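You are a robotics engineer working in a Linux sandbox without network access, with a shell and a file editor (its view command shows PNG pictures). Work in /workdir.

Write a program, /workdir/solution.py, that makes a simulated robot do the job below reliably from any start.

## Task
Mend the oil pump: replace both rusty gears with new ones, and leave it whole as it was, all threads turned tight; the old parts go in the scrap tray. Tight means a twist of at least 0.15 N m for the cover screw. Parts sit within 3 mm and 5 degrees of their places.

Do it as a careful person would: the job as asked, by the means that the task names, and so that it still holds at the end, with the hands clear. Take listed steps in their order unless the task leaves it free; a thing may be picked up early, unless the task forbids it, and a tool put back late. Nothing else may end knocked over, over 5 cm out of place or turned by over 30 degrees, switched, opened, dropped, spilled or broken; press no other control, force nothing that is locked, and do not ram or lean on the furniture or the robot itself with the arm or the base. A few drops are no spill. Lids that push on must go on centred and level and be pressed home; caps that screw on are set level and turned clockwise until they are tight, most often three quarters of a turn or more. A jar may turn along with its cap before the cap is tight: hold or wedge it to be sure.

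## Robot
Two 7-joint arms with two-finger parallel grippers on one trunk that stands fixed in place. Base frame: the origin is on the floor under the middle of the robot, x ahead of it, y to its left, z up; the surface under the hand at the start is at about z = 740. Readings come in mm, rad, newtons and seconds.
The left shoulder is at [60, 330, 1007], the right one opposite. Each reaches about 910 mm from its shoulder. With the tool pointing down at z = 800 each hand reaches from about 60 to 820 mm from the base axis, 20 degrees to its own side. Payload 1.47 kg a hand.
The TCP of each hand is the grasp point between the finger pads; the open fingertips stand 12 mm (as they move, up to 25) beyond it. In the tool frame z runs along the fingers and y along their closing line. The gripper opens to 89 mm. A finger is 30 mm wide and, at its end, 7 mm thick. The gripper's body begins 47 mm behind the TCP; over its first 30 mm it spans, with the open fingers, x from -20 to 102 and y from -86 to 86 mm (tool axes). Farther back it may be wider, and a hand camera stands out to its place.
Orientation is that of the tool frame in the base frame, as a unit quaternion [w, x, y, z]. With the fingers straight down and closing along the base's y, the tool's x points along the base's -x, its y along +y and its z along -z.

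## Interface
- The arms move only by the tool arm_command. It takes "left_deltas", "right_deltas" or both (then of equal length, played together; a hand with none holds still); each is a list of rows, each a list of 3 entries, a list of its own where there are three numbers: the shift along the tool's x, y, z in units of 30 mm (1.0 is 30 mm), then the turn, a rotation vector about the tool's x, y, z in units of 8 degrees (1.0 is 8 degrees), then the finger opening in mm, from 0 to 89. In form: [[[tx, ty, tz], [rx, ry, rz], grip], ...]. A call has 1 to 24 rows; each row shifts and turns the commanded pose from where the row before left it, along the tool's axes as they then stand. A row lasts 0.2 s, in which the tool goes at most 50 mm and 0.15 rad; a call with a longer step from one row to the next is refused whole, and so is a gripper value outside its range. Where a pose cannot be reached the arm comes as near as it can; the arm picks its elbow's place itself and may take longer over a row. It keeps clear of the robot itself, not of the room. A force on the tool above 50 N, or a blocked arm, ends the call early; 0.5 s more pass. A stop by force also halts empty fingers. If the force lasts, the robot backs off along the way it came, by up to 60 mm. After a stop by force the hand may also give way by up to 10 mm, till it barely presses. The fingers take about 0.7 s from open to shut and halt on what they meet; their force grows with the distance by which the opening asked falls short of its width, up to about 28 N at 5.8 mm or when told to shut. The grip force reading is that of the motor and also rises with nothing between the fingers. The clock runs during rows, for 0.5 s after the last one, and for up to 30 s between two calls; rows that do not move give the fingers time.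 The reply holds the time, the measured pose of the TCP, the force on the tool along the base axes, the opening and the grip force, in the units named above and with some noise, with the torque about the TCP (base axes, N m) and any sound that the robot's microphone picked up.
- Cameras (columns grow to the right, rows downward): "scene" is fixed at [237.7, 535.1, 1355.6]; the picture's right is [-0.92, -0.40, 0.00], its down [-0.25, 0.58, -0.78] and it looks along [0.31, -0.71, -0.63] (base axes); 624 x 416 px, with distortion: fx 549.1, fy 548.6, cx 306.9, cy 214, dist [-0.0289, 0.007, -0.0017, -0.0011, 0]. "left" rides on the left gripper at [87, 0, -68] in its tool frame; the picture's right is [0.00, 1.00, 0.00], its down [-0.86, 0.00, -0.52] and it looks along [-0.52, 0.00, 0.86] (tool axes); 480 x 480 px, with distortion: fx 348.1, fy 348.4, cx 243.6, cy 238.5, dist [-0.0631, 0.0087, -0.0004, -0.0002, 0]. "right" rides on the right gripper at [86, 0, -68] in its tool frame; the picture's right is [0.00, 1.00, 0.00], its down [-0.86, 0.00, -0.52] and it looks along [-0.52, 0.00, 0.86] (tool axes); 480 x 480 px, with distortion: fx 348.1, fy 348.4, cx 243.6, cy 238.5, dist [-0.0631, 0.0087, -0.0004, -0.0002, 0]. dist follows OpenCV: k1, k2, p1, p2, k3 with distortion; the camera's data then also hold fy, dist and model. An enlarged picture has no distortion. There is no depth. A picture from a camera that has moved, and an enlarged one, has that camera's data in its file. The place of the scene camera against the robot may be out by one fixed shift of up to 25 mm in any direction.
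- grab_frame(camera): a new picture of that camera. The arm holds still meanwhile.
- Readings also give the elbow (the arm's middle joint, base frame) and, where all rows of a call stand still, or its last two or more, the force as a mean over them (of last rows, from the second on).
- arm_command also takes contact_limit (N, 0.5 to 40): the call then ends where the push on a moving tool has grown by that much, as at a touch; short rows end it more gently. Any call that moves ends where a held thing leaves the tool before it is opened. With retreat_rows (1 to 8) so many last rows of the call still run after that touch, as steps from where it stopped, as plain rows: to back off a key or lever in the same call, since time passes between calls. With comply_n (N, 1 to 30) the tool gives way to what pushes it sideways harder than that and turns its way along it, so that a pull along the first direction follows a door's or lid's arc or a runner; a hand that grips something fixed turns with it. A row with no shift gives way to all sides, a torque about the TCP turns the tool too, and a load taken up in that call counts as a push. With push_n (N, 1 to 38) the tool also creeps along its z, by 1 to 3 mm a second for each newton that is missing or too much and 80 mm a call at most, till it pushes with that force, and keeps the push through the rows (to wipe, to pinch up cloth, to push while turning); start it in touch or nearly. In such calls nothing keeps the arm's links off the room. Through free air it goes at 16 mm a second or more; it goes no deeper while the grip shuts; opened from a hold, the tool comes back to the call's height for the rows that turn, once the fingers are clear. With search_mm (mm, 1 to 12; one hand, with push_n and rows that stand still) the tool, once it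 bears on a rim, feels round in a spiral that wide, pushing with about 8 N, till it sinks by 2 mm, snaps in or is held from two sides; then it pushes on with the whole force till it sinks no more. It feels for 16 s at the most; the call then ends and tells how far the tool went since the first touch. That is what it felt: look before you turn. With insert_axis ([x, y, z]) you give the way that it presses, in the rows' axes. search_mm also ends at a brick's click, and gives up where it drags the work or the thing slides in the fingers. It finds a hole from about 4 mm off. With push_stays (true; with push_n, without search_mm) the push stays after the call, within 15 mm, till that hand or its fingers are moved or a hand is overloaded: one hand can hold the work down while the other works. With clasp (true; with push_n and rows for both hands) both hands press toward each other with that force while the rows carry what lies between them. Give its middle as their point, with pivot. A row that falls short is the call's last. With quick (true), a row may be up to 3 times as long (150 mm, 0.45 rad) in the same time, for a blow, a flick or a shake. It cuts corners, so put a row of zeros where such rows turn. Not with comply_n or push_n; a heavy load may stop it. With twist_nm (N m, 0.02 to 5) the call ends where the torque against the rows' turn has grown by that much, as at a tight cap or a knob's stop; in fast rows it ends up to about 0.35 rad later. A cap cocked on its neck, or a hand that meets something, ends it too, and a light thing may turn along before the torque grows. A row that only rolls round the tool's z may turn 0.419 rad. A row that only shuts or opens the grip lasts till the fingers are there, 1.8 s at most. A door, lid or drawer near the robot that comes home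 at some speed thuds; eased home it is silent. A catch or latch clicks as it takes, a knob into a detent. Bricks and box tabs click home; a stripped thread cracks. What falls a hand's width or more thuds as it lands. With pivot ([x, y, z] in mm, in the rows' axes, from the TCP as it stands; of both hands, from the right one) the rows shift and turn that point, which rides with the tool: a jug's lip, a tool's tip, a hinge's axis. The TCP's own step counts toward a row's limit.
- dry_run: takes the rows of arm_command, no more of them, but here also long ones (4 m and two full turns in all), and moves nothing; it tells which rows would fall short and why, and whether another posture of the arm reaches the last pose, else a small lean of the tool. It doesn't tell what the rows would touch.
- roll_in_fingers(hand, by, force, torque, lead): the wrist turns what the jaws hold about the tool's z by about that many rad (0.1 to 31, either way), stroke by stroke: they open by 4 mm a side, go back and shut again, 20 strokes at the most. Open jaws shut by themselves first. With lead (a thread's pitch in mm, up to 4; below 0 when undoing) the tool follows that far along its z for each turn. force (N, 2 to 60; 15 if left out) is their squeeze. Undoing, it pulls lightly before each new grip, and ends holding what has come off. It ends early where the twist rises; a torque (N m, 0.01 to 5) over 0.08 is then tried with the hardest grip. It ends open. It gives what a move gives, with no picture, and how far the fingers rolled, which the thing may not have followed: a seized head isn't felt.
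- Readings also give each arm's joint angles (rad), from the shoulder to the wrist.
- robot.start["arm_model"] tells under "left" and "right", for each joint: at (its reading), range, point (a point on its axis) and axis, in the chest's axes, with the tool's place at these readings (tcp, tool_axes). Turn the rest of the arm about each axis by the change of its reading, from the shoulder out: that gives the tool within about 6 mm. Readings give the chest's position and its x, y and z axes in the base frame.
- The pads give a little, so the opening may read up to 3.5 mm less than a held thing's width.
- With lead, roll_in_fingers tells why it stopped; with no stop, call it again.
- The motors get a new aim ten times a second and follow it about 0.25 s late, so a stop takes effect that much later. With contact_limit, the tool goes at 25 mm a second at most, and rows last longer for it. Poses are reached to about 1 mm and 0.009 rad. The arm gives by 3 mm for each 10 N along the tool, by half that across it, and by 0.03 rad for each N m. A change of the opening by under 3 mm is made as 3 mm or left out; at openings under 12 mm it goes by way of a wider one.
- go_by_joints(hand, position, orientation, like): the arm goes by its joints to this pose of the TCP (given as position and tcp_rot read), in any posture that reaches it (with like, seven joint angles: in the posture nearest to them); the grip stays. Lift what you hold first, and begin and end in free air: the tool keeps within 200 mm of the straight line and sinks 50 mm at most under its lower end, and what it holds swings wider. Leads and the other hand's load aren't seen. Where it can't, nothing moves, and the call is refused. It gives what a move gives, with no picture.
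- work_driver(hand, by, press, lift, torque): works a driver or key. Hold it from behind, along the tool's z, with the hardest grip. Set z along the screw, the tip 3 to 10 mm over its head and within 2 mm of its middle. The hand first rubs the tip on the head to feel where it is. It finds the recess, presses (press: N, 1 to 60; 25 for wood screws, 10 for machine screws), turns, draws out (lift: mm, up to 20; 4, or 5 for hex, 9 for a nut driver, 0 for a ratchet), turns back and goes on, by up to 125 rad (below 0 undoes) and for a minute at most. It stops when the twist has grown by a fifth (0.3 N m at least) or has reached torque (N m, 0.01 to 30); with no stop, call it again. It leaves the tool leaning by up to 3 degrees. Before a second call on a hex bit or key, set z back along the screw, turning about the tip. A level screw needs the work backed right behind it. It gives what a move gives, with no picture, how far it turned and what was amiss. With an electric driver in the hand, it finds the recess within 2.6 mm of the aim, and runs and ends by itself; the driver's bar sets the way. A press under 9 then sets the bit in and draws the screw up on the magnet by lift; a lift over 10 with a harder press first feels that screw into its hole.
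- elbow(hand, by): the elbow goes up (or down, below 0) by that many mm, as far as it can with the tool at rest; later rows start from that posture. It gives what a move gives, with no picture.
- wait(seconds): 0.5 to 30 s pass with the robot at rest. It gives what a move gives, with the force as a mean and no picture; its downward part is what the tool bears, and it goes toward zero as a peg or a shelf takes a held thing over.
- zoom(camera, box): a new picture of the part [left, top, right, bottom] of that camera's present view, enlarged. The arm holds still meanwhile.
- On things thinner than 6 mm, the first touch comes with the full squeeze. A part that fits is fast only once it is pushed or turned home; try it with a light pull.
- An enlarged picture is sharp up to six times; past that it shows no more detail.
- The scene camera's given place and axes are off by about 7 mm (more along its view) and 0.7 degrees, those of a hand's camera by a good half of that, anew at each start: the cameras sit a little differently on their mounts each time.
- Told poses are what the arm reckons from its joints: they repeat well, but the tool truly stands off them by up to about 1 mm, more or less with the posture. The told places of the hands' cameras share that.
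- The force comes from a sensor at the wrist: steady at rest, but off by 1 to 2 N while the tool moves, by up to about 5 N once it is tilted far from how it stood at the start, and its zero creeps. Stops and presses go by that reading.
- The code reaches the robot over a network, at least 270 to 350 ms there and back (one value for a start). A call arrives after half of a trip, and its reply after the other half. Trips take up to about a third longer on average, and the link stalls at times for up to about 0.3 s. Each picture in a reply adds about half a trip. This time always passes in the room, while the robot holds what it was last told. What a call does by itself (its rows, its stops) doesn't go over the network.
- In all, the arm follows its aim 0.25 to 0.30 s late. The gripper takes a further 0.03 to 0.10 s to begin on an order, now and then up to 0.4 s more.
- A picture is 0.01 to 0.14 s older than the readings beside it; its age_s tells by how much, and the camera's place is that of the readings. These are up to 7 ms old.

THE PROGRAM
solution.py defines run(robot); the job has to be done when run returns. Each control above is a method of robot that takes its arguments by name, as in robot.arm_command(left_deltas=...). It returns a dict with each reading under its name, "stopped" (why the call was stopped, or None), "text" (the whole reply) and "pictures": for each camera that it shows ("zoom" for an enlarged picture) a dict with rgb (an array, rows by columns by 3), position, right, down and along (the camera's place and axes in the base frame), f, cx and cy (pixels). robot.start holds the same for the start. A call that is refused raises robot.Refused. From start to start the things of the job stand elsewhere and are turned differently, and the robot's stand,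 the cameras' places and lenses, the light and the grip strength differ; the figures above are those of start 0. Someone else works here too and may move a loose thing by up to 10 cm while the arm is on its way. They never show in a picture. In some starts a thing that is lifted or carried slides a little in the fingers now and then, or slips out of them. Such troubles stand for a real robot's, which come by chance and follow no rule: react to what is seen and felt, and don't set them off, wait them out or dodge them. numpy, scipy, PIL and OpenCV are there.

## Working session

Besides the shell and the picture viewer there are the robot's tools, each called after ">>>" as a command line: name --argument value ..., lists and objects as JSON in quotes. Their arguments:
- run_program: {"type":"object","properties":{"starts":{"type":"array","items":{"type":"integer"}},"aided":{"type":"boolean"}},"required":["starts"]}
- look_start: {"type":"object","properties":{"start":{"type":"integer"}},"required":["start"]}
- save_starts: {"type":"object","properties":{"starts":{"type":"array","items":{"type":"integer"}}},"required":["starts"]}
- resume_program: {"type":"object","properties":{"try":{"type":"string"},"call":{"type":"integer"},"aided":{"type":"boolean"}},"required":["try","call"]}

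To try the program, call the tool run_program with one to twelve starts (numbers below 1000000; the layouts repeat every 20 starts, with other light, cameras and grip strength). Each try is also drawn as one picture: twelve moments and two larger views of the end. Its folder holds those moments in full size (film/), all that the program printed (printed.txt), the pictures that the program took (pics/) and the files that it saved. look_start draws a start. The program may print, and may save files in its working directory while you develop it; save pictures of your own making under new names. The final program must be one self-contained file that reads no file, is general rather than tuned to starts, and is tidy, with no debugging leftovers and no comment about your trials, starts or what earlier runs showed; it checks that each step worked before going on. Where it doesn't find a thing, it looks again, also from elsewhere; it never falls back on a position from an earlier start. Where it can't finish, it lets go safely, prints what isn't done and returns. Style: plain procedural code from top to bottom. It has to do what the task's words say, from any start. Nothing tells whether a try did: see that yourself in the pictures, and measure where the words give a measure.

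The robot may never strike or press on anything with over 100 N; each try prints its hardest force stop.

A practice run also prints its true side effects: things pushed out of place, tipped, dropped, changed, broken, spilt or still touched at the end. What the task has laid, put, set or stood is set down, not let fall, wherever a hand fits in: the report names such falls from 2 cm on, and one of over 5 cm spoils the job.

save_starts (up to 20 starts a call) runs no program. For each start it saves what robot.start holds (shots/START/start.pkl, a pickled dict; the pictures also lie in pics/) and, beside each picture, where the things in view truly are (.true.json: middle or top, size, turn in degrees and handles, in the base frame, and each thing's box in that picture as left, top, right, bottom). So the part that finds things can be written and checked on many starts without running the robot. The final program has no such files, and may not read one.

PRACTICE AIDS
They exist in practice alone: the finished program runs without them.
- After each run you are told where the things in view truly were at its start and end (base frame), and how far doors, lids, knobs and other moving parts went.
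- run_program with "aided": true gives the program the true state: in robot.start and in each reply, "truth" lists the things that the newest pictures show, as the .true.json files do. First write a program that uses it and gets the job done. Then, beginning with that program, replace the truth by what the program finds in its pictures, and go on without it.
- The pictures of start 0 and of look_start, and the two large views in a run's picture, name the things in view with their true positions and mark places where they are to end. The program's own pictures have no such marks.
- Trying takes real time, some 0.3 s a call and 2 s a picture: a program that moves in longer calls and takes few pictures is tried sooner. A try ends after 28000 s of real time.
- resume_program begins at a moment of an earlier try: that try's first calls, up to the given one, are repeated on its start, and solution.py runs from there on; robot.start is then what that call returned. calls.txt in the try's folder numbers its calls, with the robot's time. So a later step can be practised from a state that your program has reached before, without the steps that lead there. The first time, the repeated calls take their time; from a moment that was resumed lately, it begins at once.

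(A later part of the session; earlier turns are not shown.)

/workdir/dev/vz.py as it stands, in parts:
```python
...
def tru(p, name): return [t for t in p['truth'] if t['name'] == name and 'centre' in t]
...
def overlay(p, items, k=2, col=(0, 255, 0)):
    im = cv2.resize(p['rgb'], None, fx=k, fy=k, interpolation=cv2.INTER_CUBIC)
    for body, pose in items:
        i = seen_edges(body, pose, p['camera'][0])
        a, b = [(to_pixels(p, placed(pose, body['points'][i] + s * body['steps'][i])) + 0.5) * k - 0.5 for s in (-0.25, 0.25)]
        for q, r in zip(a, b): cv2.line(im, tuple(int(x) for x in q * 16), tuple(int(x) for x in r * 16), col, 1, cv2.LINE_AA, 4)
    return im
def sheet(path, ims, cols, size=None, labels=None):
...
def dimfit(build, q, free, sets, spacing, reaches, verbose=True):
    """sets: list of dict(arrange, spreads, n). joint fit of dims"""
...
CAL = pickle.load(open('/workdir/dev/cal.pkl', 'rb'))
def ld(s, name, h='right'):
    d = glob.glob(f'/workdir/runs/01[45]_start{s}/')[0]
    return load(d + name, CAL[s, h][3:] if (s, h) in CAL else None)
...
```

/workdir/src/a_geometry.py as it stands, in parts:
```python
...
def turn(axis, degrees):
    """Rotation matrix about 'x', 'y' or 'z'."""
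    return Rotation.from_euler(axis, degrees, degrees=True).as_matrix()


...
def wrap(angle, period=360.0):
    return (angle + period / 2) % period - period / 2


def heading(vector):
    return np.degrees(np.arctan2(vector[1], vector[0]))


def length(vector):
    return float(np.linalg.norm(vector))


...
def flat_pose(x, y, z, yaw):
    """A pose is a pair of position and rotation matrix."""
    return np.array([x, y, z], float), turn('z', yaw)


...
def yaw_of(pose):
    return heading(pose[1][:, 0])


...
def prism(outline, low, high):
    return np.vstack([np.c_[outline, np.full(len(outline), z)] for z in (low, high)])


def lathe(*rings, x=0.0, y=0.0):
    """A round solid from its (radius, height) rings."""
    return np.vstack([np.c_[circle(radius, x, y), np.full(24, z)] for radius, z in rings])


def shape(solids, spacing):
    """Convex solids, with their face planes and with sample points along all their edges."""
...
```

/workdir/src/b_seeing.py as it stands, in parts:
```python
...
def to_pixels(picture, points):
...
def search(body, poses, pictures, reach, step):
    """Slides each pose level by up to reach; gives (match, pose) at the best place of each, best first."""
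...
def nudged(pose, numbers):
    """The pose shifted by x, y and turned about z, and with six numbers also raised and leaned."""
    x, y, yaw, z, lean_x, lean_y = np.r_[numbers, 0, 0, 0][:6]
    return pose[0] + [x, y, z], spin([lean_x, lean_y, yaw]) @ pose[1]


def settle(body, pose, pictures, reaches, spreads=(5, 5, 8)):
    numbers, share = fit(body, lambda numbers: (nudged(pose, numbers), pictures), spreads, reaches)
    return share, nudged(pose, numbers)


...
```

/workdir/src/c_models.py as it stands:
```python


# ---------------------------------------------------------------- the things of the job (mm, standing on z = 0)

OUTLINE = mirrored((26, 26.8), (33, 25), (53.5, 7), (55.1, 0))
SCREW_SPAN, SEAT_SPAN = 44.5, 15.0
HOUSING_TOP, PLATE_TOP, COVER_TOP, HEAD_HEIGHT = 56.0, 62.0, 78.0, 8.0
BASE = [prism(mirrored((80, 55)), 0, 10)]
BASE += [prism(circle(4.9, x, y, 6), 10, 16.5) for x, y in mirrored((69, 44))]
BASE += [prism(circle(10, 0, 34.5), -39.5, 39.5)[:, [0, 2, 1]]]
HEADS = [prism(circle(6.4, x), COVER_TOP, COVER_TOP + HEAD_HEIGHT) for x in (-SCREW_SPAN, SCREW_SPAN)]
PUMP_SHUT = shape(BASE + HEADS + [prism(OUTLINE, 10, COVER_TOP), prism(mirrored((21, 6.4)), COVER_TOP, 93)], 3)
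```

```bash
cd /workdir && ls runs/015_start24 runs/012_start0 runs/013_start0 | tr '\n' ' ' ; cat dev/e14.py; cat dev/mont.py; cat dev/lay.py; python3 dev/lay.py
```

```text
runs/012_start0: c0.pkl c0.png c1.pkl c1.png c1z.pkl c1z.png c2.pkl c2.png c3.pkl c3.png c3z.pkl c3z.png calls.txt film film.png h-90.pkl h-90.png h-90z.pkl h-90z.png h0.pkl h0.png h0z.pkl h0z.png p-180.pkl p-180.png p-180z.pkl p-180z.png p-90.pkl p-90.png p-90z.pkl p-90z.png p0.pkl p0.png p0z.pkl p0z.png pics printed.txt solution.py w0.pkl w0.png w0z.pkl w0z.png w1.pkl w1.png w1z.pkl w1z.png w2.pkl w2.png w2z.pkl w2z.png  runs/013_start0: c4_0.pkl c4_0.png c4_2.pkl c4_2.png c5.pkl c5.png calls.txt film film.png g1.pkl g1.png g1z.pkl g1z.png g2.pkl g2.png g3.pkl g3.png g3z.pkl g3z.png pics printed.txt solution.py w3.pkl w3.png  runs/015_start24: K_a.pkl K_a.png K_az.pkl K_az.png K_b.pkl K_b.png K_bz.pkl K_bz.png K_c.pkl K_c.png K_cz.pkl K_cz.png K_d.pkl K_d.png calleft_0.pkl calleft_0.png calleft_0z.pkl calleft_0z.png calleft_1.pkl calleft_1.png calleft_1z.pkl calleft_1z.png calleft_2.pkl calleft_2.png calleft_2z.pkl calleft_2z.png calleft_hi.pkl calleft_hi.png calleft_hiz.pkl calleft_hiz.png calls.txt calright_0.pkl calright_0.png calright_0z.pkl calright_0z.png calright_1.pkl calright_1.png calright_1z.pkl calright_1z.png calright_2.pkl calright_2.png calright_2z.pkl calright_2z.png calright_hi.pkl calright_hi.png calright_hiz.pkl calright_hiz.png film film.png g0_0.pkl g0_0.png g0_0z.pkl g0_0z.png g0_1.pkl g0_1.png g0_1z.pkl g0_1z.png g0_2.pkl g0_2.png g0_2z.pkl g0_2z.png g0_h.pkl g0_h.png g0_hz.pkl g0_hz.png g1_0.pkl g1_0.png g1_0z.pkl g1_0z.png g1_1.pkl g1_1.png g1_1z.pkl g1_1z.png g1_2.pkl g1_2.png g1_2z.pkl g1_2z.png k0.pkl k0.png k0z.pkl k0z.png k1.pkl k1.png pics printed.txt s0left.pkl s0left.png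 s0right.pkl s0right.png s0scene.pkl s0scene.png s1left.pkl s1left.png s1right.pkl s1right.png s2left.pkl s2left.png s2right.pkl s2right.png solution.py def raw(h, rows, **k):
    p, R = S['cmd'][h]
    for t, w, g in rows:
        p = p + R @ np.array(t) * 30; R = R @ Rot.from_rotvec(np.array(w) * 8, degrees=True).as_matrix()
    S['cmd'][h] = p, R
    return call('arm_command', **{h + '_deltas': rows}, **k)
def err(h):
    p, R = pose(h); pc, Rc = S['cmd'][h]
    return np.round(p - pc, 1).tolist(), np.round(Rot.from_matrix(R @ Rc.T).as_rotvec(degrees=True), 2).tolist()
def go(h, p, yaw, step=40, still=0, waits=2, tag=''):
    t = S['r']['time_s']
    rows = rows_to(*S['cmd'][h], np.array(p, float), down(yaw), 40, step) + zrow(0, 40) * still
    for i in range(0, len(rows), 24): raw(h, rows[i:i + 24])
    out = [err(h)]; t = S['r']['time_s'] - t
    for i in range(waits): call('wait', seconds=0.5); out.append(err(h))
    print(tag, p, yaw, 'rows', len(rows), 'dt %.1f' % t, *out)
def run(robot):
    init(robot); h = 'right'
    go(h, [500, -100, 950], -30, tag='fast')
    go(h, [600, -100, 900], -30, tag='fast')
    go(h, [450, -250, 900], -30, still=1, tag='still1')
    go(h, [600, -100, 900], -30, still=2, tag='still2')
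    go(h, [600, -100, 900], -150, tag='roll')
    go(h, [600, -100, 900], -270, still=1, tag='roll1')
    go(h, [600, -100, 900], -150, still=2, tag='roll2')
    go(h, [600, -100, 880], -150, step=10, tag='slow')
    for d in (0.3, 0.6, 0.9, 1.2, 0.9, 0.6, 0.3, 0): go(h, [600 + d, -100 + d, 880], -150, waits=1, tag='tiny')
    for d in (1, 0, -1, 0): go(h, [600, -100, 885], -150, waits=0, tag='up'); go(h, [600 + d * .4, -100 + d * .4, 880], -150, waits=1, tag='dn')
    go(h, [600, -100, 900], -30, tag='roll')
    go(h, [780, -50, 900], -30, tag='far'); note(S['r'])
    go(h, [650, -50, 900], -30, tag='back')
    go(h, [400, -20, 800], -30)
    r = raw(h, zrow(10, 40) * 5, contact_limit=3); print(r['stopped'], pose(h)[0], r['right_ft_force'])
    for i in range(2): call('wait', seconds=0.5); print(pose(h)[0], S['r']['right_ft_force'])
    raw(h, zrow(-20, 40) + zrow(0, 40) * 2); print(pose(h)[0], err(h))
    r = call('dry_run', right_deltas=[[[-15, 0, 0], [0, 0, 0], 40]]); print(r)
    r = call('dry_run', right_deltas=[[[0, 0, -2], [0, 0, 0], 40], [[0, 0, 0], [0, 0, -20], 40]]); print(r)
import sys, cv2, numpy as np
out, cols, *fs = sys.argv[1:]
cols = int(cols); size = 480
if fs[0].isdigit(): size = int(fs.pop(0))
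ims = []
for f in fs:
    im = cv2.imread(f)
    if im is None: print('missing', f); continue
    s = size / max(im.shape[:2]); im = cv2.resize(im, None, fx=s, fy=s, interpolation=cv2.INTER_AREA if s < 1 else cv2.INTER_CUBIC)
    t = np.zeros((size, size, 3), np.uint8); t[:im.shape[0], :im.shape[1]] = im[:size, :size]
    cv2.putText(t, '/'.join(f.split('/')[-2:])[:-4], (3, 12), 0, 0.42, (0, 255, 255), 1); ims.append(t)
while len(ims) % cols: ims.append(np.zeros_like(ims[0]))
cv2.imwrite(out, np.vstack([np.hstack(ims[i:i + cols]) for i in range(0, len(ims), cols)]))
import json,glob
def lay(s):
    T={}
    for c in ('scene','right','left'):
        for t in json.load(open(f'shots/{s}/pics/000_{c}.true.json'))['things']:
            if 'centre' in t: T[(t['name'],tuple(t['centre']))]=t
    return list(T.values())
if __name__=='__main__':
  for s in range(20):
    L=lay(s)
    def f(n): return ' '.join('(%d,%d,%d|%d,%d)'%(*t['centre'],t['yaw'],t['tilt']) for t in L if t['name']==n)
    def g(n): return ' '.join('(%d,%d|%d)'%(*t['centre'][:2],t['yaw']) for t in L if n in t['name'])
    print(s,'P',g('pump cover'),'K',g('hex key'),'KB',g('key block'),'GB',g('gear block'),'T',g('scrap tray'),'L',g('leaflet'),'G',f('new gear'))
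  print(set(t['name'] for s in range(20) for t in lay(s)))
0 P (500,-70|-90) K (363,-157|-116) KB (363,-156|-116) GB (490,-245|-90) T (500,144|-95) L  G (491,53,757|1,90) (620,-143,757|-28,90)
1 P (600,80|-90) K (452,-98|-96) KB (452,-98|-96) GB (590,-95|-90) T (589,287|-75) L  G (516,70,764|-173,0) (698,-70,764|180,0)
2 P (650,-20|-90) K (533,-267|-119) KB (533,-267|-119) GB (536,-65|-82) T (587,148|-46) L  G (746,-279,764|138,0) (562,-150,757|10,90)
3 P (600,30|-90) K (439,-176|-86) KB (439,-176|-86) GB (674,-121|-74) T (527,223|-75) L  G (651,-213,764|143,0) (506,-11,764|34,0)
4 P (550,80|-90) K (409,-63|-102) KB (409,-63|-102) GB (609,-91|-89) T (467,259|-119) L  G (453,45,764|-66,0) (526,-76,757|-91,90)
5 P (650,-20|-90) K (565,-202|-103) KB (565,-202|-103) GB (684,-200|-71) T (584,143|-125) L  G (649,-112,758|168,88) (542,-20,758|27,125)
6 P (650,-70|-90) K (541,-185|-90) KB (541,-185|-90) GB  T (665,124|-88) L  G (732,-345,764|-171,0) (532,-41,758|31,125)
7 P (600,-20|-90) K (437,-229|-86) KB (437,-229|-86) GB (576,-225|-115) T (500,162|-55) L  G (634,-312,757|85,90) (683,-144,764|-164,0)
8 P (600,-20|-90) K (438,-142|-65) KB (438,-142|-65) GB (611,-249|-94) T (558,162|-79) L  G (688,-145,764|-126,0) (539,-268,764|143,0)
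9 P (600,30|-90) K (418,-149|-118) KB (418,-149|-118) GB (590,-145|-90) T (524,257|-100) L  G (697,48,764|51,0) (683,-62,764|-125,0)
10 P (600,-120|-90) K (443,-379|-114) KB (443,-379|-114) GB (590,-295|-90) T (679,31|-84) L  G (629,-396,764|-104,0) (700,-294,764|-23,0)
11 P (650,30|-90) K (511,-151|-118) KB (511,-151|-118) GB (640,-145|-90) T  L  G (757,0,764|-151,0) (538,-23,758|146,125)
12 P (500,80|-90) K (353,-40|-128) KB (353,-40|-128) GB (490,-95|-90) T (575,230|-82) L  G (584,78,764|119,0) (579,9,764|-105,0)
13 P (600,-70|-90) K (413,-312|-89) KB (413,-312|-89) GB (590,-245|-90) T (533,115|-104) L  G (702,-276,764|-156,0) (482,-95,758|37,125)
14 P (500,80|-90) K (316,-71|-103) KB (316,-71|-103) GB (490,-95|-90) T (415,251|33) L  G (415,70,764|180,0) (604,-122,764|124,0)
15 P (650,30|-90) K (503,-83|-93) KB (503,-83|-93) GB (660,-125|-84) T (698,214|-61) L  G (747,-223,764|90,0) (742,-100,758|99,90)
16 P (500,-70|-90) K (310,-149|-76) KB (310,-149|-76) GB (561,-258|-64) T (491,88|-117) L  G (419,-161,764|3,0) (655,-297,764|159,0)
17 P (500,-70|-90) K (317,-305|-91) KB (317,-305|-91) GB (490,-245|-90) T (443,136|-118) L  G (496,-327,764|-110,0) (419,-121,764|-47,0)
18 P (550,-70|-90) K (367,-283|-79) KB (367,-283|-79) GB (534,-264|-117) T (486,70|-75) L  G (511,-178,761|10,42) (471,-348,758|152,125)
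19 P (600,-20|-90) K (458,-203|-82) KB (458,-203|-82) GB (590,-195|-90) T (620,202|-102) L  G (682,-100,764|-131,0) (501,-11,764|-162,0)
{'hex key', 'shell board', 'gear block', 'copper bearing shell', 'new gear', 'scrap tray', 'silver bearing shell', 'short wrist pin', 'cover screw', 'rod flange nut', 'pump cover', 'key block', 'wear plate'}
```

```bash
cd /workdir && python3 dev/mont.py v/a.png 4 420 runs/015_start24/s0left.png runs/015_start24/s0right.png runs/015_start24/s1left.png runs/015_start24/s1right.png runs/015_start24/s2left.png runs/015_start24/s2right.png runs/015_start24/s0scene.png runs/015_start24/k0.png runs/015_start24/k0z.png runs/015_start24/g0_0z.png runs/015_start24/g0_1z.png runs/015_start24/calright_0z.png
```

```text
(no output)
```

View /workdir/v/a.png

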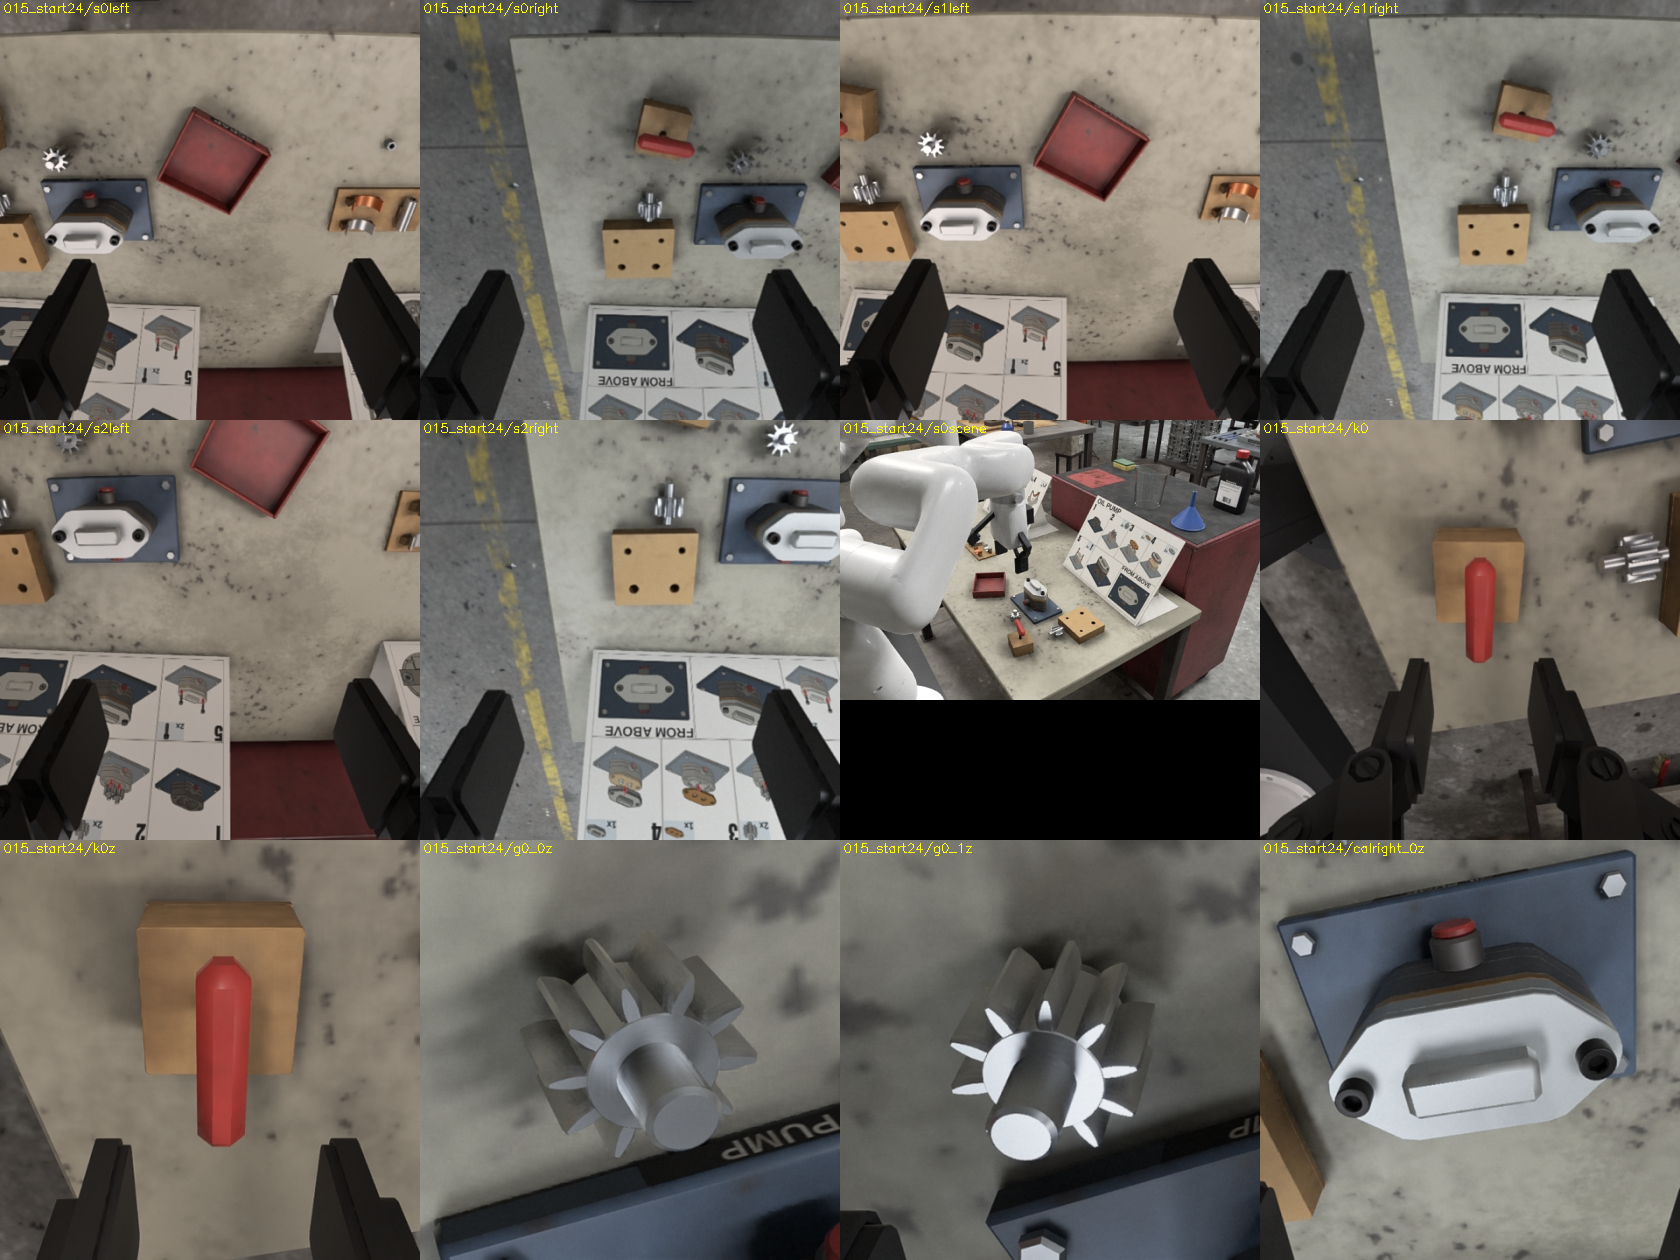

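```bash
cd /workdir && cat > /tmp/t1.py <<'E'
exec(open('dev/vz.py').read())
print(sorted(CAL.keys()))
for s in (24,25,26,27,28,29,30,31,32,33,35):
    for g in (0,1):
        try: p=ld(s,f'g{g}_0z')
        except Exception as e: print(s,g,'none'); continue
        print(s,g,[(t['centre'],t['yaw'],t['tilt'],t.get('size')) for t in tru(p,'new gear')], np.round(p['tcp'][0]))
print(tru(p,'new gear'))
E
python3 /tmp/t1.py
```

```text
[(20, 'left'), (20, 'right'), (21, 'left'), (22, 'left'), (22, 'right'), (23, 'left'), (24, 'left'), (24, 'right'), (25, 'left'), (25, 'right'), (26, 'left'), (26, 'right'), (27, 'left'), (27, 'right'), (28, 'left'), (28, 'right'), (29, 'left'), (29, 'right'), (30, 'left'), (30, 'right'), (31, 'left'), (31, 'right'), (32, 'left'), (32, 'right'), (33, 'left'), (33, 'right'), (35, 'left'), (35, 'right'), (38, 'left')]
24 0 [([453.0, 45.0, 764.0], -66.0, 0, [36.0, 34.0, 49.0]), ([526.0, -76.0, 757.0], -91.0, 90, [36.0, 34.0, 49.0])] [427. -20. 870.]
24 1 [([379.0, 89.0, 757.0], -115.0, 90, [36.0, 34.0, 49.0]), ([526.0, -76.0, 757.0], -91.0, 90, [36.0, 34.0, 49.0])] [ 501. -141.  869.]
25 0 [([649.0, -112.0, 758.0], 168.0, 88, [36.0, 34.0, 49.0]), ([542.0, -20.0, 758.0], 27.0, 125, [36.0, 34.0, 49.0])] [ 624. -177.  868.]
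25 1 [([649.0, -112.0, 758.0], 168.0, 88, [36.0, 34.0, 49.0]), ([542.0, -20.0, 758.0], 27.0, 125, [36.0, 34.0, 49.0])] [517. -85. 869.]
26 0 [([732.0, -345.0, 764.0], -171.0, 0, [36.0, 34.0, 49.0]), ([532.0, -41.0, 758.0], 31.0, 125, [36.0, 34.0, 49.0])] [ 707. -410.  868.]
26 1 [([732.0, -345.0, 764.0], -171.0, 0, [36.0, 34.0, 49.0]), ([532.0, -41.0, 758.0], 31.0, 125, [36.0, 34.0, 49.0])] [ 507. -106.  870.]
27 0 [([634.0, -312.0, 757.0], 85.0, 90, [36.0, 34.0, 49.0]), ([683.0, -144.0, 764.0], -164.0, 0, [36.0, 34.0, 49.0])] [ 609. -376.  870.]
27 1 [([634.0, -312.0, 757.0], 85.0, 90, [36.0, 34.0, 49.0]), ([683.0, -144.0, 764.0], -164.0, 0, [36.0, 34.0, 49.0])] [ 657. -209.  869.]
28 0 [([688.0, -145.0, 764.0], -126.0, 0, [36.0, 34.0, 49.0]), ([539.0, -268.0, 764.0], 143.0, 0, [36.0, 34.0, 49.0])] [ 663. -211.  871.]
28 1 [([688.0, -145.0, 764.0], -123.0, 0, [36.0, 34.0, 49.0]), ([539.0, -268.0, 764.0], 143.0, 0, [36.0, 34.0, 49.0])] [ 514. -332.  870.]
29 0 [([697.0, 48.0, 764.0], 51.0, 0, [36.0, 34.0, 49.0]), ([683.0, -62.0, 764.0], -125.0, 0, [36.0, 34.0, 49.0])] [673. -16. 870.]
29 1 [([697.0, 48.0, 764.0], 51.0, 0, [36.0, 34.0, 49.0]), ([683.0, -62.0, 764.0], -125.0, 0, [36.0, 34.0, 49.0])] [ 658. -127.  870.]
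30 0 [([629.0, -396.0, 764.0], -104.0, 0, [36.0, 34.0, 49.0]), ([700.0, -294.0, 764.0], -23.0, 0, [36.0, 34.0, 49.0])] [ 604. -461.  868.]
30 1 [([629.0, -396.0, 764.0], -101.0, 0, [36.0, 34.0, 49.0]), ([700.0, -294.0, 764.0], -23.0, 0, [36.0, 34.0, 49.0])] [ 675. -359.  870.]
31 0 [([757.0, 0.0, 764.0], -151.0, 0, [36.0, 34.0, 49.0]), ([538.0, -23.0, 758.0], 146.0, 125, [36.0, 34.0, 49.0])] [701. -76. 871.]
31 1 [([757.0, 0.0, 764.0], -151.0, 0, [36.0, 34.0, 49.0]), ([538.0, -23.0, 758.0], 146.0, 125, [36.0, 34.0, 49.0])] [513. -88. 870.]
32 0 [([584.0, 78.0, 764.0], 119.0, 0, [36.0, 34.0, 49.0]), ([579.0, 9.0, 764.0], -105.0, 0, [36.0, 34.0, 49.0])] [559.  14. 869.]
32 1 [([584.0, 78.0, 764.0], 119.0, 0, [36.0, 34.0, 49.0]), ([579.0, 9.0, 764.0], -105.0, 0, [36.0, 34.0, 49.0])] [553. -57. 870.]
33 0 [([702.0, -276.0, 764.0], -156.0, 0, [36.0, 34.0, 49.0]), ([482.0, -95.0, 758.0], 37.0, 125, [36.0, 34.0, 49.0])] [ 677. -341.  869.]
33 1 [([695.0, -221.0, 757.0], 180.0, 90, [36.0, 34.0, 49.0]), ([482.0, -95.0, 758.0], 37.0, 125, [36.0, 34.0, 49.0])] [ 456. -160.  870.]
35 0 [([747.0, -223.0, 764.0], 90.0, 0, [36.0, 34.0, 49.0]), ([742.0, -100.0, 758.0], 99.0, 90, [36.0, 34.0, 49.0])] [ 722. -287.  871.]
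35 1 [([747.0, -223.0, 764.0], 90.0, 0, [36.0, 34.0, 49.0]), ([742.0, -100.0, 758.0], 99.0, 90, [36.0, 34.0, 49.0])] [ 717. -164.  870.]
[{'name': 'new gear', 'centre': [747.0, -223.0, 764.0], 'size': [36.0, 34.0, 49.0], 'yaw': 90.0, 'tilt': 0, 'foot_top_z': [740.0, 789.0]}, {'name': 'new gear', 'centre': [742.0, -100.0, 758.0], 'size': [36.0, 34.0, 49.0], 'yaw': 99.0, 'tilt': 90, 'foot_top_z': [733.0, 782.0]}]
```

```bash
cd /workdir && cat > /tmp/t2.py <<'E'
exec(open('dev/vz.py').read())
def sides(*pts): return np.array([(r,s*t) for r,t in pts for s in (1,-1)],float)
def build(q):
    lo,hi=q['lo'],q['hi']
    tooth=np.vstack([prism(sides((10.5,q['t0']),(q['rm'],q['tm']),(q['rt'],q['tt'])),lo+q['ch'],hi-q['ch']),
                     prism(sides((10.5,q['e0']),(q['rm'],q['em']),(q['re'],q['et'])),lo,hi)])
    S=[tooth@turn('z',36*k).T for k in range(10)]
    S+=[lathe((q['hub'],lo),(q['hub'],hi)), lathe((q['st']-q['sc'],-24.5),(q['st'],-24.5+q['sh']),(q['st'],q['top']-q['sh']),(q['st']-q['sc'],q['top']))]
    return S
q=dict(lo=-13.5,hi=8.5,ch=1.5,t0=1.3,tm=1.4,tt=.45,rm=14.5,rt=18,e0=.9,em=1.1,re=17.3,et=.25,hub=11,st=6,sc=1,sh=1,top=24.5)
B=shape(build(q),1.5); print(len(B['points']))
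sets=[];ims=[]
for s,g in [(24,0),(26,0),(27,1),(28,0),(28,1),(29,0),(29,1),(30,0),(30,1),(31,0),(32,0),(32,1),(33,0),(35,0)]:
    pics=[ld(s,f'g{g}_{i}z') for i in (0,1,2)]
    t=tru(pics[0],'new gear')[g]
    t0=time.time()
    res=search(B,[flat_pose(*t['centre'][:2],764.5,y) for y in np.arange(0,36,4.)],pics[:2],25,0.5); t1=time.time()
    sh,pose=settle(B,res[0][1],pics,[1.5,1,.6,.4],(3,3,5,2,.3,.3))
    print(s,g,t['centre'],wrap(t['yaw'],36),'search',np.round([r[0] for r in res],2),np.round(res[0][1][0],1),'fit %.2f'%sh,np.round(pose[0]-t['centre'],1),round(wrap(yaw_of(pose)-t['yaw'],36),1),'%.2f %.2f'%(t1-t0,time.time()-t1))
    sets.append(dict(arrange=lambda n,pose=pose,pics=pics:(nudged(pose,n),pics),spreads=(3,3,5,2,.3,.3),n=np.zeros(6)))
    if len(ims)<6: ims+= [overlay(pics[k],[(B,pose)]) for k in (0,1)]
sheet('v/a.png',ims,3,640)
q=dimfit(build,q,['lo','hi','hub','st','rt','re','em','e0','tm'],sets,1.5,[.6,.5,.4,.4])
E
python3 /tmp/t2.py
```

```text
3196
24 0 [453.0, 45.0, 764.0] 6.0 search [0.4  0.38 0.26 0.25 0.24 0.22 0.2  0.18 0.18] [452.5  43.5 764.5] fit 0.74 [-0.3 -1.3  0.4] 0.0 0.18 0.15
26 0 [732.0, -345.0, 764.0] 9.0 search [0.34 0.31 0.27 0.23 0.21 0.19 0.18 0.17 0.17] [ 730.  -343.   764.5] fit 0.48 [-1.3  1.4 -0.5] -0.9 0.19 0.16
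27 1 [683.0, -144.0, 764.0] 16.0 search [0.47 0.32 0.31 0.25 0.24 0.22 0.19 0.17 0.17] [ 684.  -146.   764.5] fit 0.70 [ 0.7 -1.8  0.8] 0.2 0.19 0.16
28 0 [688.0, -145.0, 764.0] -18.0 search [0.45 0.42 0.29 0.28 0.26 0.25 0.22 0.21 0.19] [ 688.5 -143.5  764.5] fit 0.77 [0.3 1.6 0.6] -0.3 0.19 0.16
28 1 [539.0, -268.0, 764.0] -1.0 search [0.5  0.39 0.34 0.27 0.27 0.24 0.23 0.22 0.21] [ 539.5 -266.5  764.5] fit 0.77 [0.2 1.6 0.6] 0.0 0.18 0.15
29 0 [697.0, 48.0, 764.0] 15.0 search [0.46 0.39 0.32 0.28 0.25 0.23 0.21 0.21 0.19] [698.   46.5 764.5] fit 0.73 [ 1.3 -1.7  0.2] 0.0 0.18 0.16
29 1 [683.0, -62.0, 764.0] -17.0 search [0.45 0.4  0.3  0.28 0.24 0.24 0.19 0.19 0.15] [684.  -64.  764.5] fit 0.72 [ 1.  -1.9  0.2] -0.4 0.18 0.16
30 0 [629.0, -396.0, 764.0] 4.0 search [0.47 0.34 0.3  0.27 0.25 0.23 0.21 0.2  0.18] [ 630.  -396.   764.5] fit 0.79 [ 0.8 -0.2  0.9] 0.2 0.19 0.15
30 1 [700.0, -294.0, 764.0] 13.0 search [0.45 0.35 0.3  0.25 0.25 0.22 0.2  0.19 0.18] [ 701.  -294.5  764.5] fit 0.73 [ 0.9 -0.3  0.8] -0.4 0.18 0.15
31 0 [757.0, 0.0, 764.0] -7.0 search [0.42 0.32 0.31 0.23 0.23 0.19 0.19 0.17 0.17] [757.5  -0.5 764.5] fit 0.66 [ 0.6 -0.4  1.4] -1.1 0.19 0.15
32 0 [584.0, 78.0, 764.0] 11.0 search [0.51 0.4  0.35 0.27 0.27 0.25 0.24 0.22 0.2 ] [583.5  79.  764.5] fit 0.76 [-0.7  1.   0.5] 0.4 0.18 0.15
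32 1 [579.0, 9.0, 764.0] 3.0 search [0.5  0.4  0.33 0.27 0.27 0.24 0.24 0.21 0.21] [578.5  10.  764.5] fit 0.75 [-0.5  1.   0.2] 0.0 0.19 0.15
33 0 [702.0, -276.0, 764.0] -12.0 search [0.43 0.32 0.31 0.25 0.23 0.21 0.2  0.17 0.17] [ 702.5 -274.5  764.5] fit 0.63 [0.6 1.3 0.6] -0.3 0.18 0.15
35 0 [747.0, -223.0, 764.0] -18.0 search [0.45 0.41 0.29 0.29 0.25 0.25 0.21 0.2  0.18] [ 747.  -224.5  764.5] fit 0.75 [-0.3 -1.4  0.5] 0.3 0.17 0.15
0.6 share 0.732 {'lo': -13.62, 'hi': 8.42, 'hub': 10.99, 'st': 6.01, 'rt': 17.9, 're': 17.35, 'em': 1.17, 'e0': 1.05, 'tm': 1.35}
0.5 share 0.748 {'lo': -13.7, 'hi': 8.38, 'hub': 10.98, 'st': 6.02, 'rt': 17.85, 're': 17.36, 'em': 1.18, 'e0': 1.1, 'tm': 1.27}
0.4 share 0.741 {'lo': -13.74, 'hi': 8.36, 'hub': 10.98, 'st': 6.02, 'rt': 17.83, 're': 17.37, 'em': 1.18, 'e0': 1.11, 'tm': 1.21}
0.4 share 0.742 {'lo': -13.77, 'hi': 8.35, 'hub': 10.97, 'st': 6.02, 'rt': 17.82, 're': 17.38, 'em': 1.18, 'e0': 1.12, 'tm': 1.16}
```

View /workdir/v/a.png

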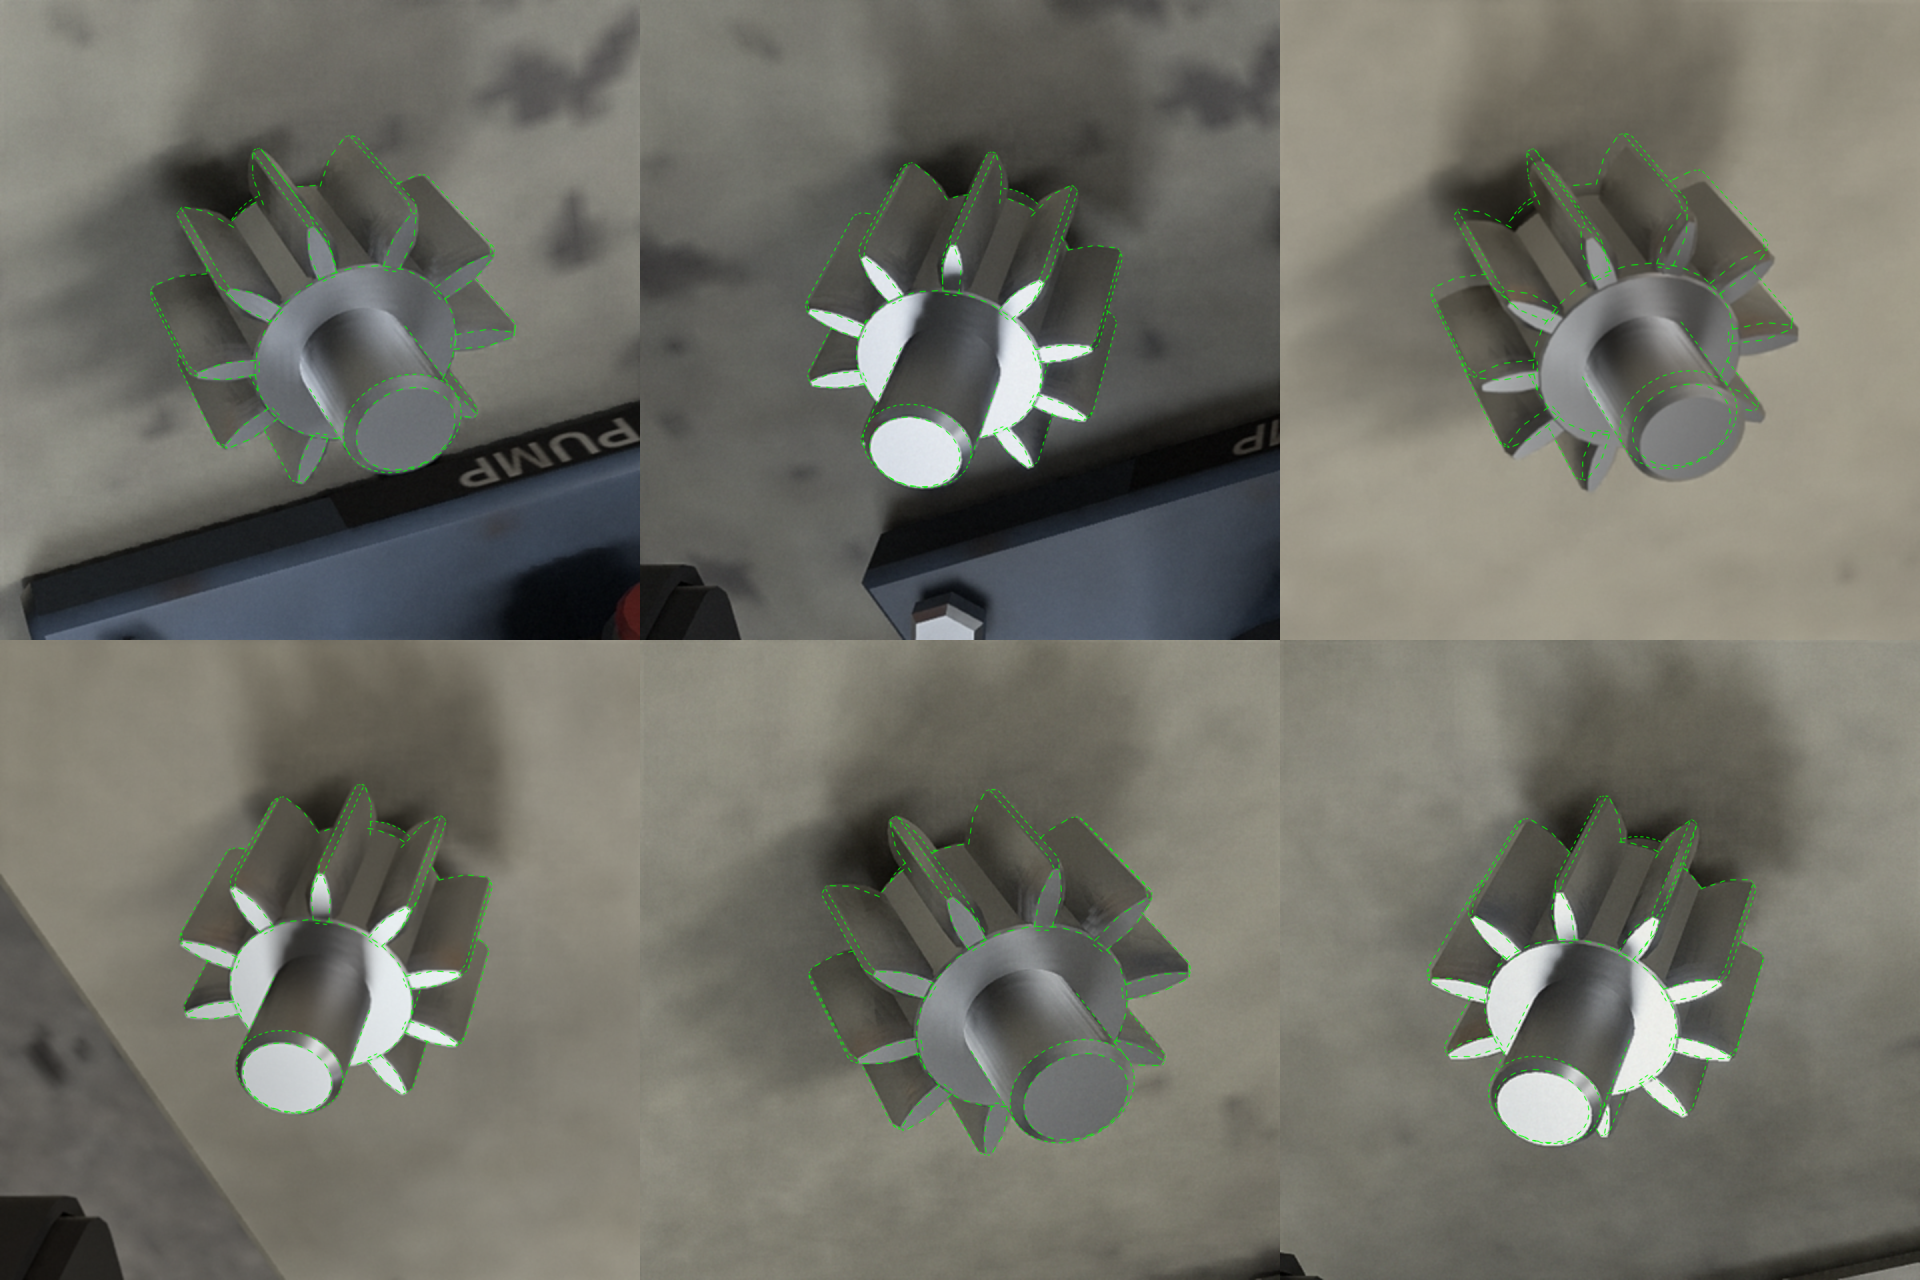

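```bash
cd /workdir && cat >> src/c_models.py <<'E'

TOOTH = np.vstack([prism(np.array([(r, t * side) for r, t in rim for side in (1, -1)]), low, high) for rim, low, high in (
    (((10.5, 1.2), (14.5, 1.3), (17.9, 0.45)), -12.2, 7), (((10.5, 1.1), (14.5, 1.15), (17.35, 0.25)), -13.5, 8.5))])
GEAR_SOLIDS = [TOOTH @ turn('z', 36 * k).T for k in range(10)]
GEAR_SOLIDS += [lathe((11, -13.5), (11, 8.5)), lathe((5, -24.5), (6, -23.5), (6, 23.5), (5, 24.5))]
GEAR = shape(GEAR_SOLIDS, 2.5)
E
cat > /tmp/t3.py <<'E'
exec(open('dev/vz.py').read())
V=np.vstack(GEAR_SOLIDS)
h=[-( (V-[0,0,-2])@(turn('y',t)@turn('z',18)).T)[:,2].min() for t in range(181)]
print([(t,round(h[t],1)) for t in range(181) if h[t]<=min(h[max(t-1,0):t+2])], [(t,round(h[t],1)) for t in range(181) if h[t]>=max(h[max(t-1,0):t+2])])
def rest(x,y,tilt,yaw):
    R=turn('z',yaw)@turn('y',tilt)@turn('z',18)
    return np.array([x,y,TABLE-(V@R.T)[:,2].min()]),R
print(len(GEAR['points']))
ims=[]
for s in (24,25,26,27,28,29,30,31,32,33,35):
  for g in (0,1):
    pics=[ld(s,f'g{g}_{i}z') for i in (0,1,2)]
    T=tru(pics[0],'new gear'); t=min(T,key=lambda t:length(to_pixels(pics[0],np.array(t['centre']))-240))
    out=[];t0=time.time()
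    for tilt in (0,42,90,125,180):
        yaws=np.arange(0,36,6.) if tilt%180==0 else np.arange(0,360,10.)
        res=search(GEAR,[rest(*t['centre'][:2],tilt,y) for y in yaws],pics[:2],20,0.8)
        sh,pose=settle(GEAR,res[0][1],pics[:2],[2,1.2,.7,.4],(3,3,6,1.5,1,1))
        out.append((sh,tilt,res[0][0],pose))
    b=max(out,key=lambda o:o[0]); ax=b[3][1][:,2]
    print(s,g,t['tilt'],' '.join('%d:%.2f/%.2f'%(o[1],o[2],o[0]) for o in out),np.round(b[3][0]-t['centre'],1),'tilt %.1f az %.0f (truth yaw %d)'%(np.degrees(np.arccos(ax[2])),heading(ax),t['yaw']),'%.1fs'%(time.time()-t0))
    if t['tilt'] and len(ims)<9: ims+=[overlay(pics[0],[(GEAR,b[3])])]
sheet('v/a.png',ims,4,480)
E
python3 /tmp/t3.py
```

```text
[(0, np.float64(22.5)), (44, np.float64(19.8)), (90, np.float64(17.2)), (125, np.float64(19.6)), (180, np.float64(26.5))] [(13, np.float64(23.0)), (55, np.float64(20.2)), (122, np.float64(19.6)), (169, np.float64(27.0))]
2052
24 0 0 0:0.40/0.76 42:0.14/0.20 90:0.11/0.21 125:0.18/0.21 180:0.20/0.37 [-0.1 -1.3  0.1] tilt 0.2 az -29 (truth yaw -66) 1.5s
24 1 90 0:0.11/0.30 42:0.20/0.32 90:0.46/0.73 125:0.24/0.34 180:0.10/0.24 [-0.5 -1.2 -0.3] tilt 89.8 az 179 (truth yaw -91) 1.5s
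25 0 88 0:0.07/0.22 42:0.13/0.22 90:0.40/0.69 125:0.17/0.32 180:0.07/0.17 [-0.6  0.7 -0.3] tilt 87.9 az 78 (truth yaw 168) 1.5s
25 1 125 0:0.12/0.21 42:0.25/0.52 90:0.19/0.27 125:0.38/0.72 180:0.13/0.21 [-1.   0.3  0.8] tilt 124.6 az 178 (truth yaw 27) 1.5s
26 0 0 0:0.35/0.56 42:0.14/0.24 90:0.12/0.16 125:0.15/0.22 180:0.20/0.51 [-1.3  1.4 -0.6] tilt 0.3 az -110 (truth yaw -171) 1.5s
26 1 125 0:0.14/0.24 42:0.26/0.40 90:0.20/0.29 125:0.36/0.63 180:0.12/0.25 [-2.8  1.8  0.4] tilt 124.5 az 143 (truth yaw 31) 1.5s
27 0 90 0:0.09/0.29 42:0.16/0.23 90:0.36/0.73 125:0.24/0.36 180:0.10/0.30 [ 0.9 -1.8  0.1] tilt 90.2 az -5 (truth yaw 85) 1.5s
27 1 0 0:0.41/0.76 42:0.13/0.27 90:0.12/0.26 125:0.14/0.19 180:0.21/0.42 [ 1.  -1.8  0.5] tilt 0.1 az -161 (truth yaw -164) 1.5s
28 0 0 0:0.46/0.79 42:0.13/0.23 90:0.11/0.21 125:0.15/0.22 180:0.24/0.44 [0.3 1.6 0.5] tilt 0.0 az 6 (truth yaw -126) 1.5s
28 1 0 0:0.47/0.79 42:0.16/0.22 90:0.13/0.27 125:0.23/0.26 180:0.25/0.42 [0.3 1.5 0.5] tilt 0.1 az -47 (truth yaw 143) 1.5s
29 0 0 0:0.40/0.77 42:0.15/0.23 90:0.13/0.22 125:0.16/0.20 180:0.22/0.42 [ 1.6 -1.7 -0.2] tilt 0.1 az -11 (truth yaw 51) 1.6s
29 1 0 0:0.43/0.76 42:0.13/0.24 90:0.12/0.17 125:0.14/0.19 180:0.21/0.40 [ 1.2 -1.9 -0.1] tilt 0.1 az -6 (truth yaw -125) 1.6s
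30 0 0 0:0.42/0.81 42:0.12/0.21 90:0.11/0.27 125:0.15/0.26 180:0.21/0.41 [ 0.8 -0.1  0.8] tilt 0.2 az 16 (truth yaw -104) 1.5s
30 1 0 0:0.41/0.80 42:0.13/0.27 90:0.11/0.24 125:0.15/0.24 180:0.21/0.41 [ 1.  -0.2  0.7] tilt 0.2 az 15 (truth yaw -23) 1.5s
31 0 0 0:0.38/0.61 42:0.19/0.33 90:0.14/0.31 125:0.16/0.30 180:0.23/0.55 [ 0.3 -0.5  0.9] tilt 0.2 az 58 (truth yaw -151) 1.5s
31 1 125 0:0.12/0.25 42:0.21/0.46 90:0.18/0.32 125:0.30/0.71 180:0.11/0.24 [ 0.6  0.3 -0. ] tilt 124.1 az 174 (truth yaw 146) 1.5s
32 0 0 0:0.47/0.78 42:0.13/0.25 90:0.13/0.24 125:0.16/0.25 180:0.24/0.38 [-0.8  1.1  0.6] tilt 0.1 az 9 (truth yaw 119) 1.5s
32 1 0 0:0.40/0.78 42:0.15/0.26 90:0.13/0.23 125:0.17/0.29 180:0.21/0.41 [-0.3  1.  -0. ] tilt 0.2 az 9 (truth yaw -105) 1.5s
33 0 0 0:0.40/0.59 42:0.13/0.23 90:0.11/0.16 125:0.14/0.22 180:0.21/0.37 [0.4 1.3 0.4] tilt 0.3 az 38 (truth yaw -156) 1.6s
33 1 125 0:0.11/0.21 42:0.21/0.39 90:0.17/0.27 125:0.34/0.66 180:0.10/0.17 [-0.1  1.3  0. ] tilt 124.4 az -173 (truth yaw 37) 1.6s
35 0 0 0:0.45/0.81 42:0.14/0.24 90:0.12/0.21 125:0.16/0.30 180:0.22/0.41 [-0.1 -1.4  0.2] tilt 0.1 az 55 (truth yaw 90) 1.6s
35 1 90 0:0.12/0.26 42:0.18/0.23 90:0.28/0.42 125:0.29/0.30 180:0.11/0.18 [-0.5 -1.  -0.7] tilt 89.8 az 9 (truth yaw 99) 1.6s
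```

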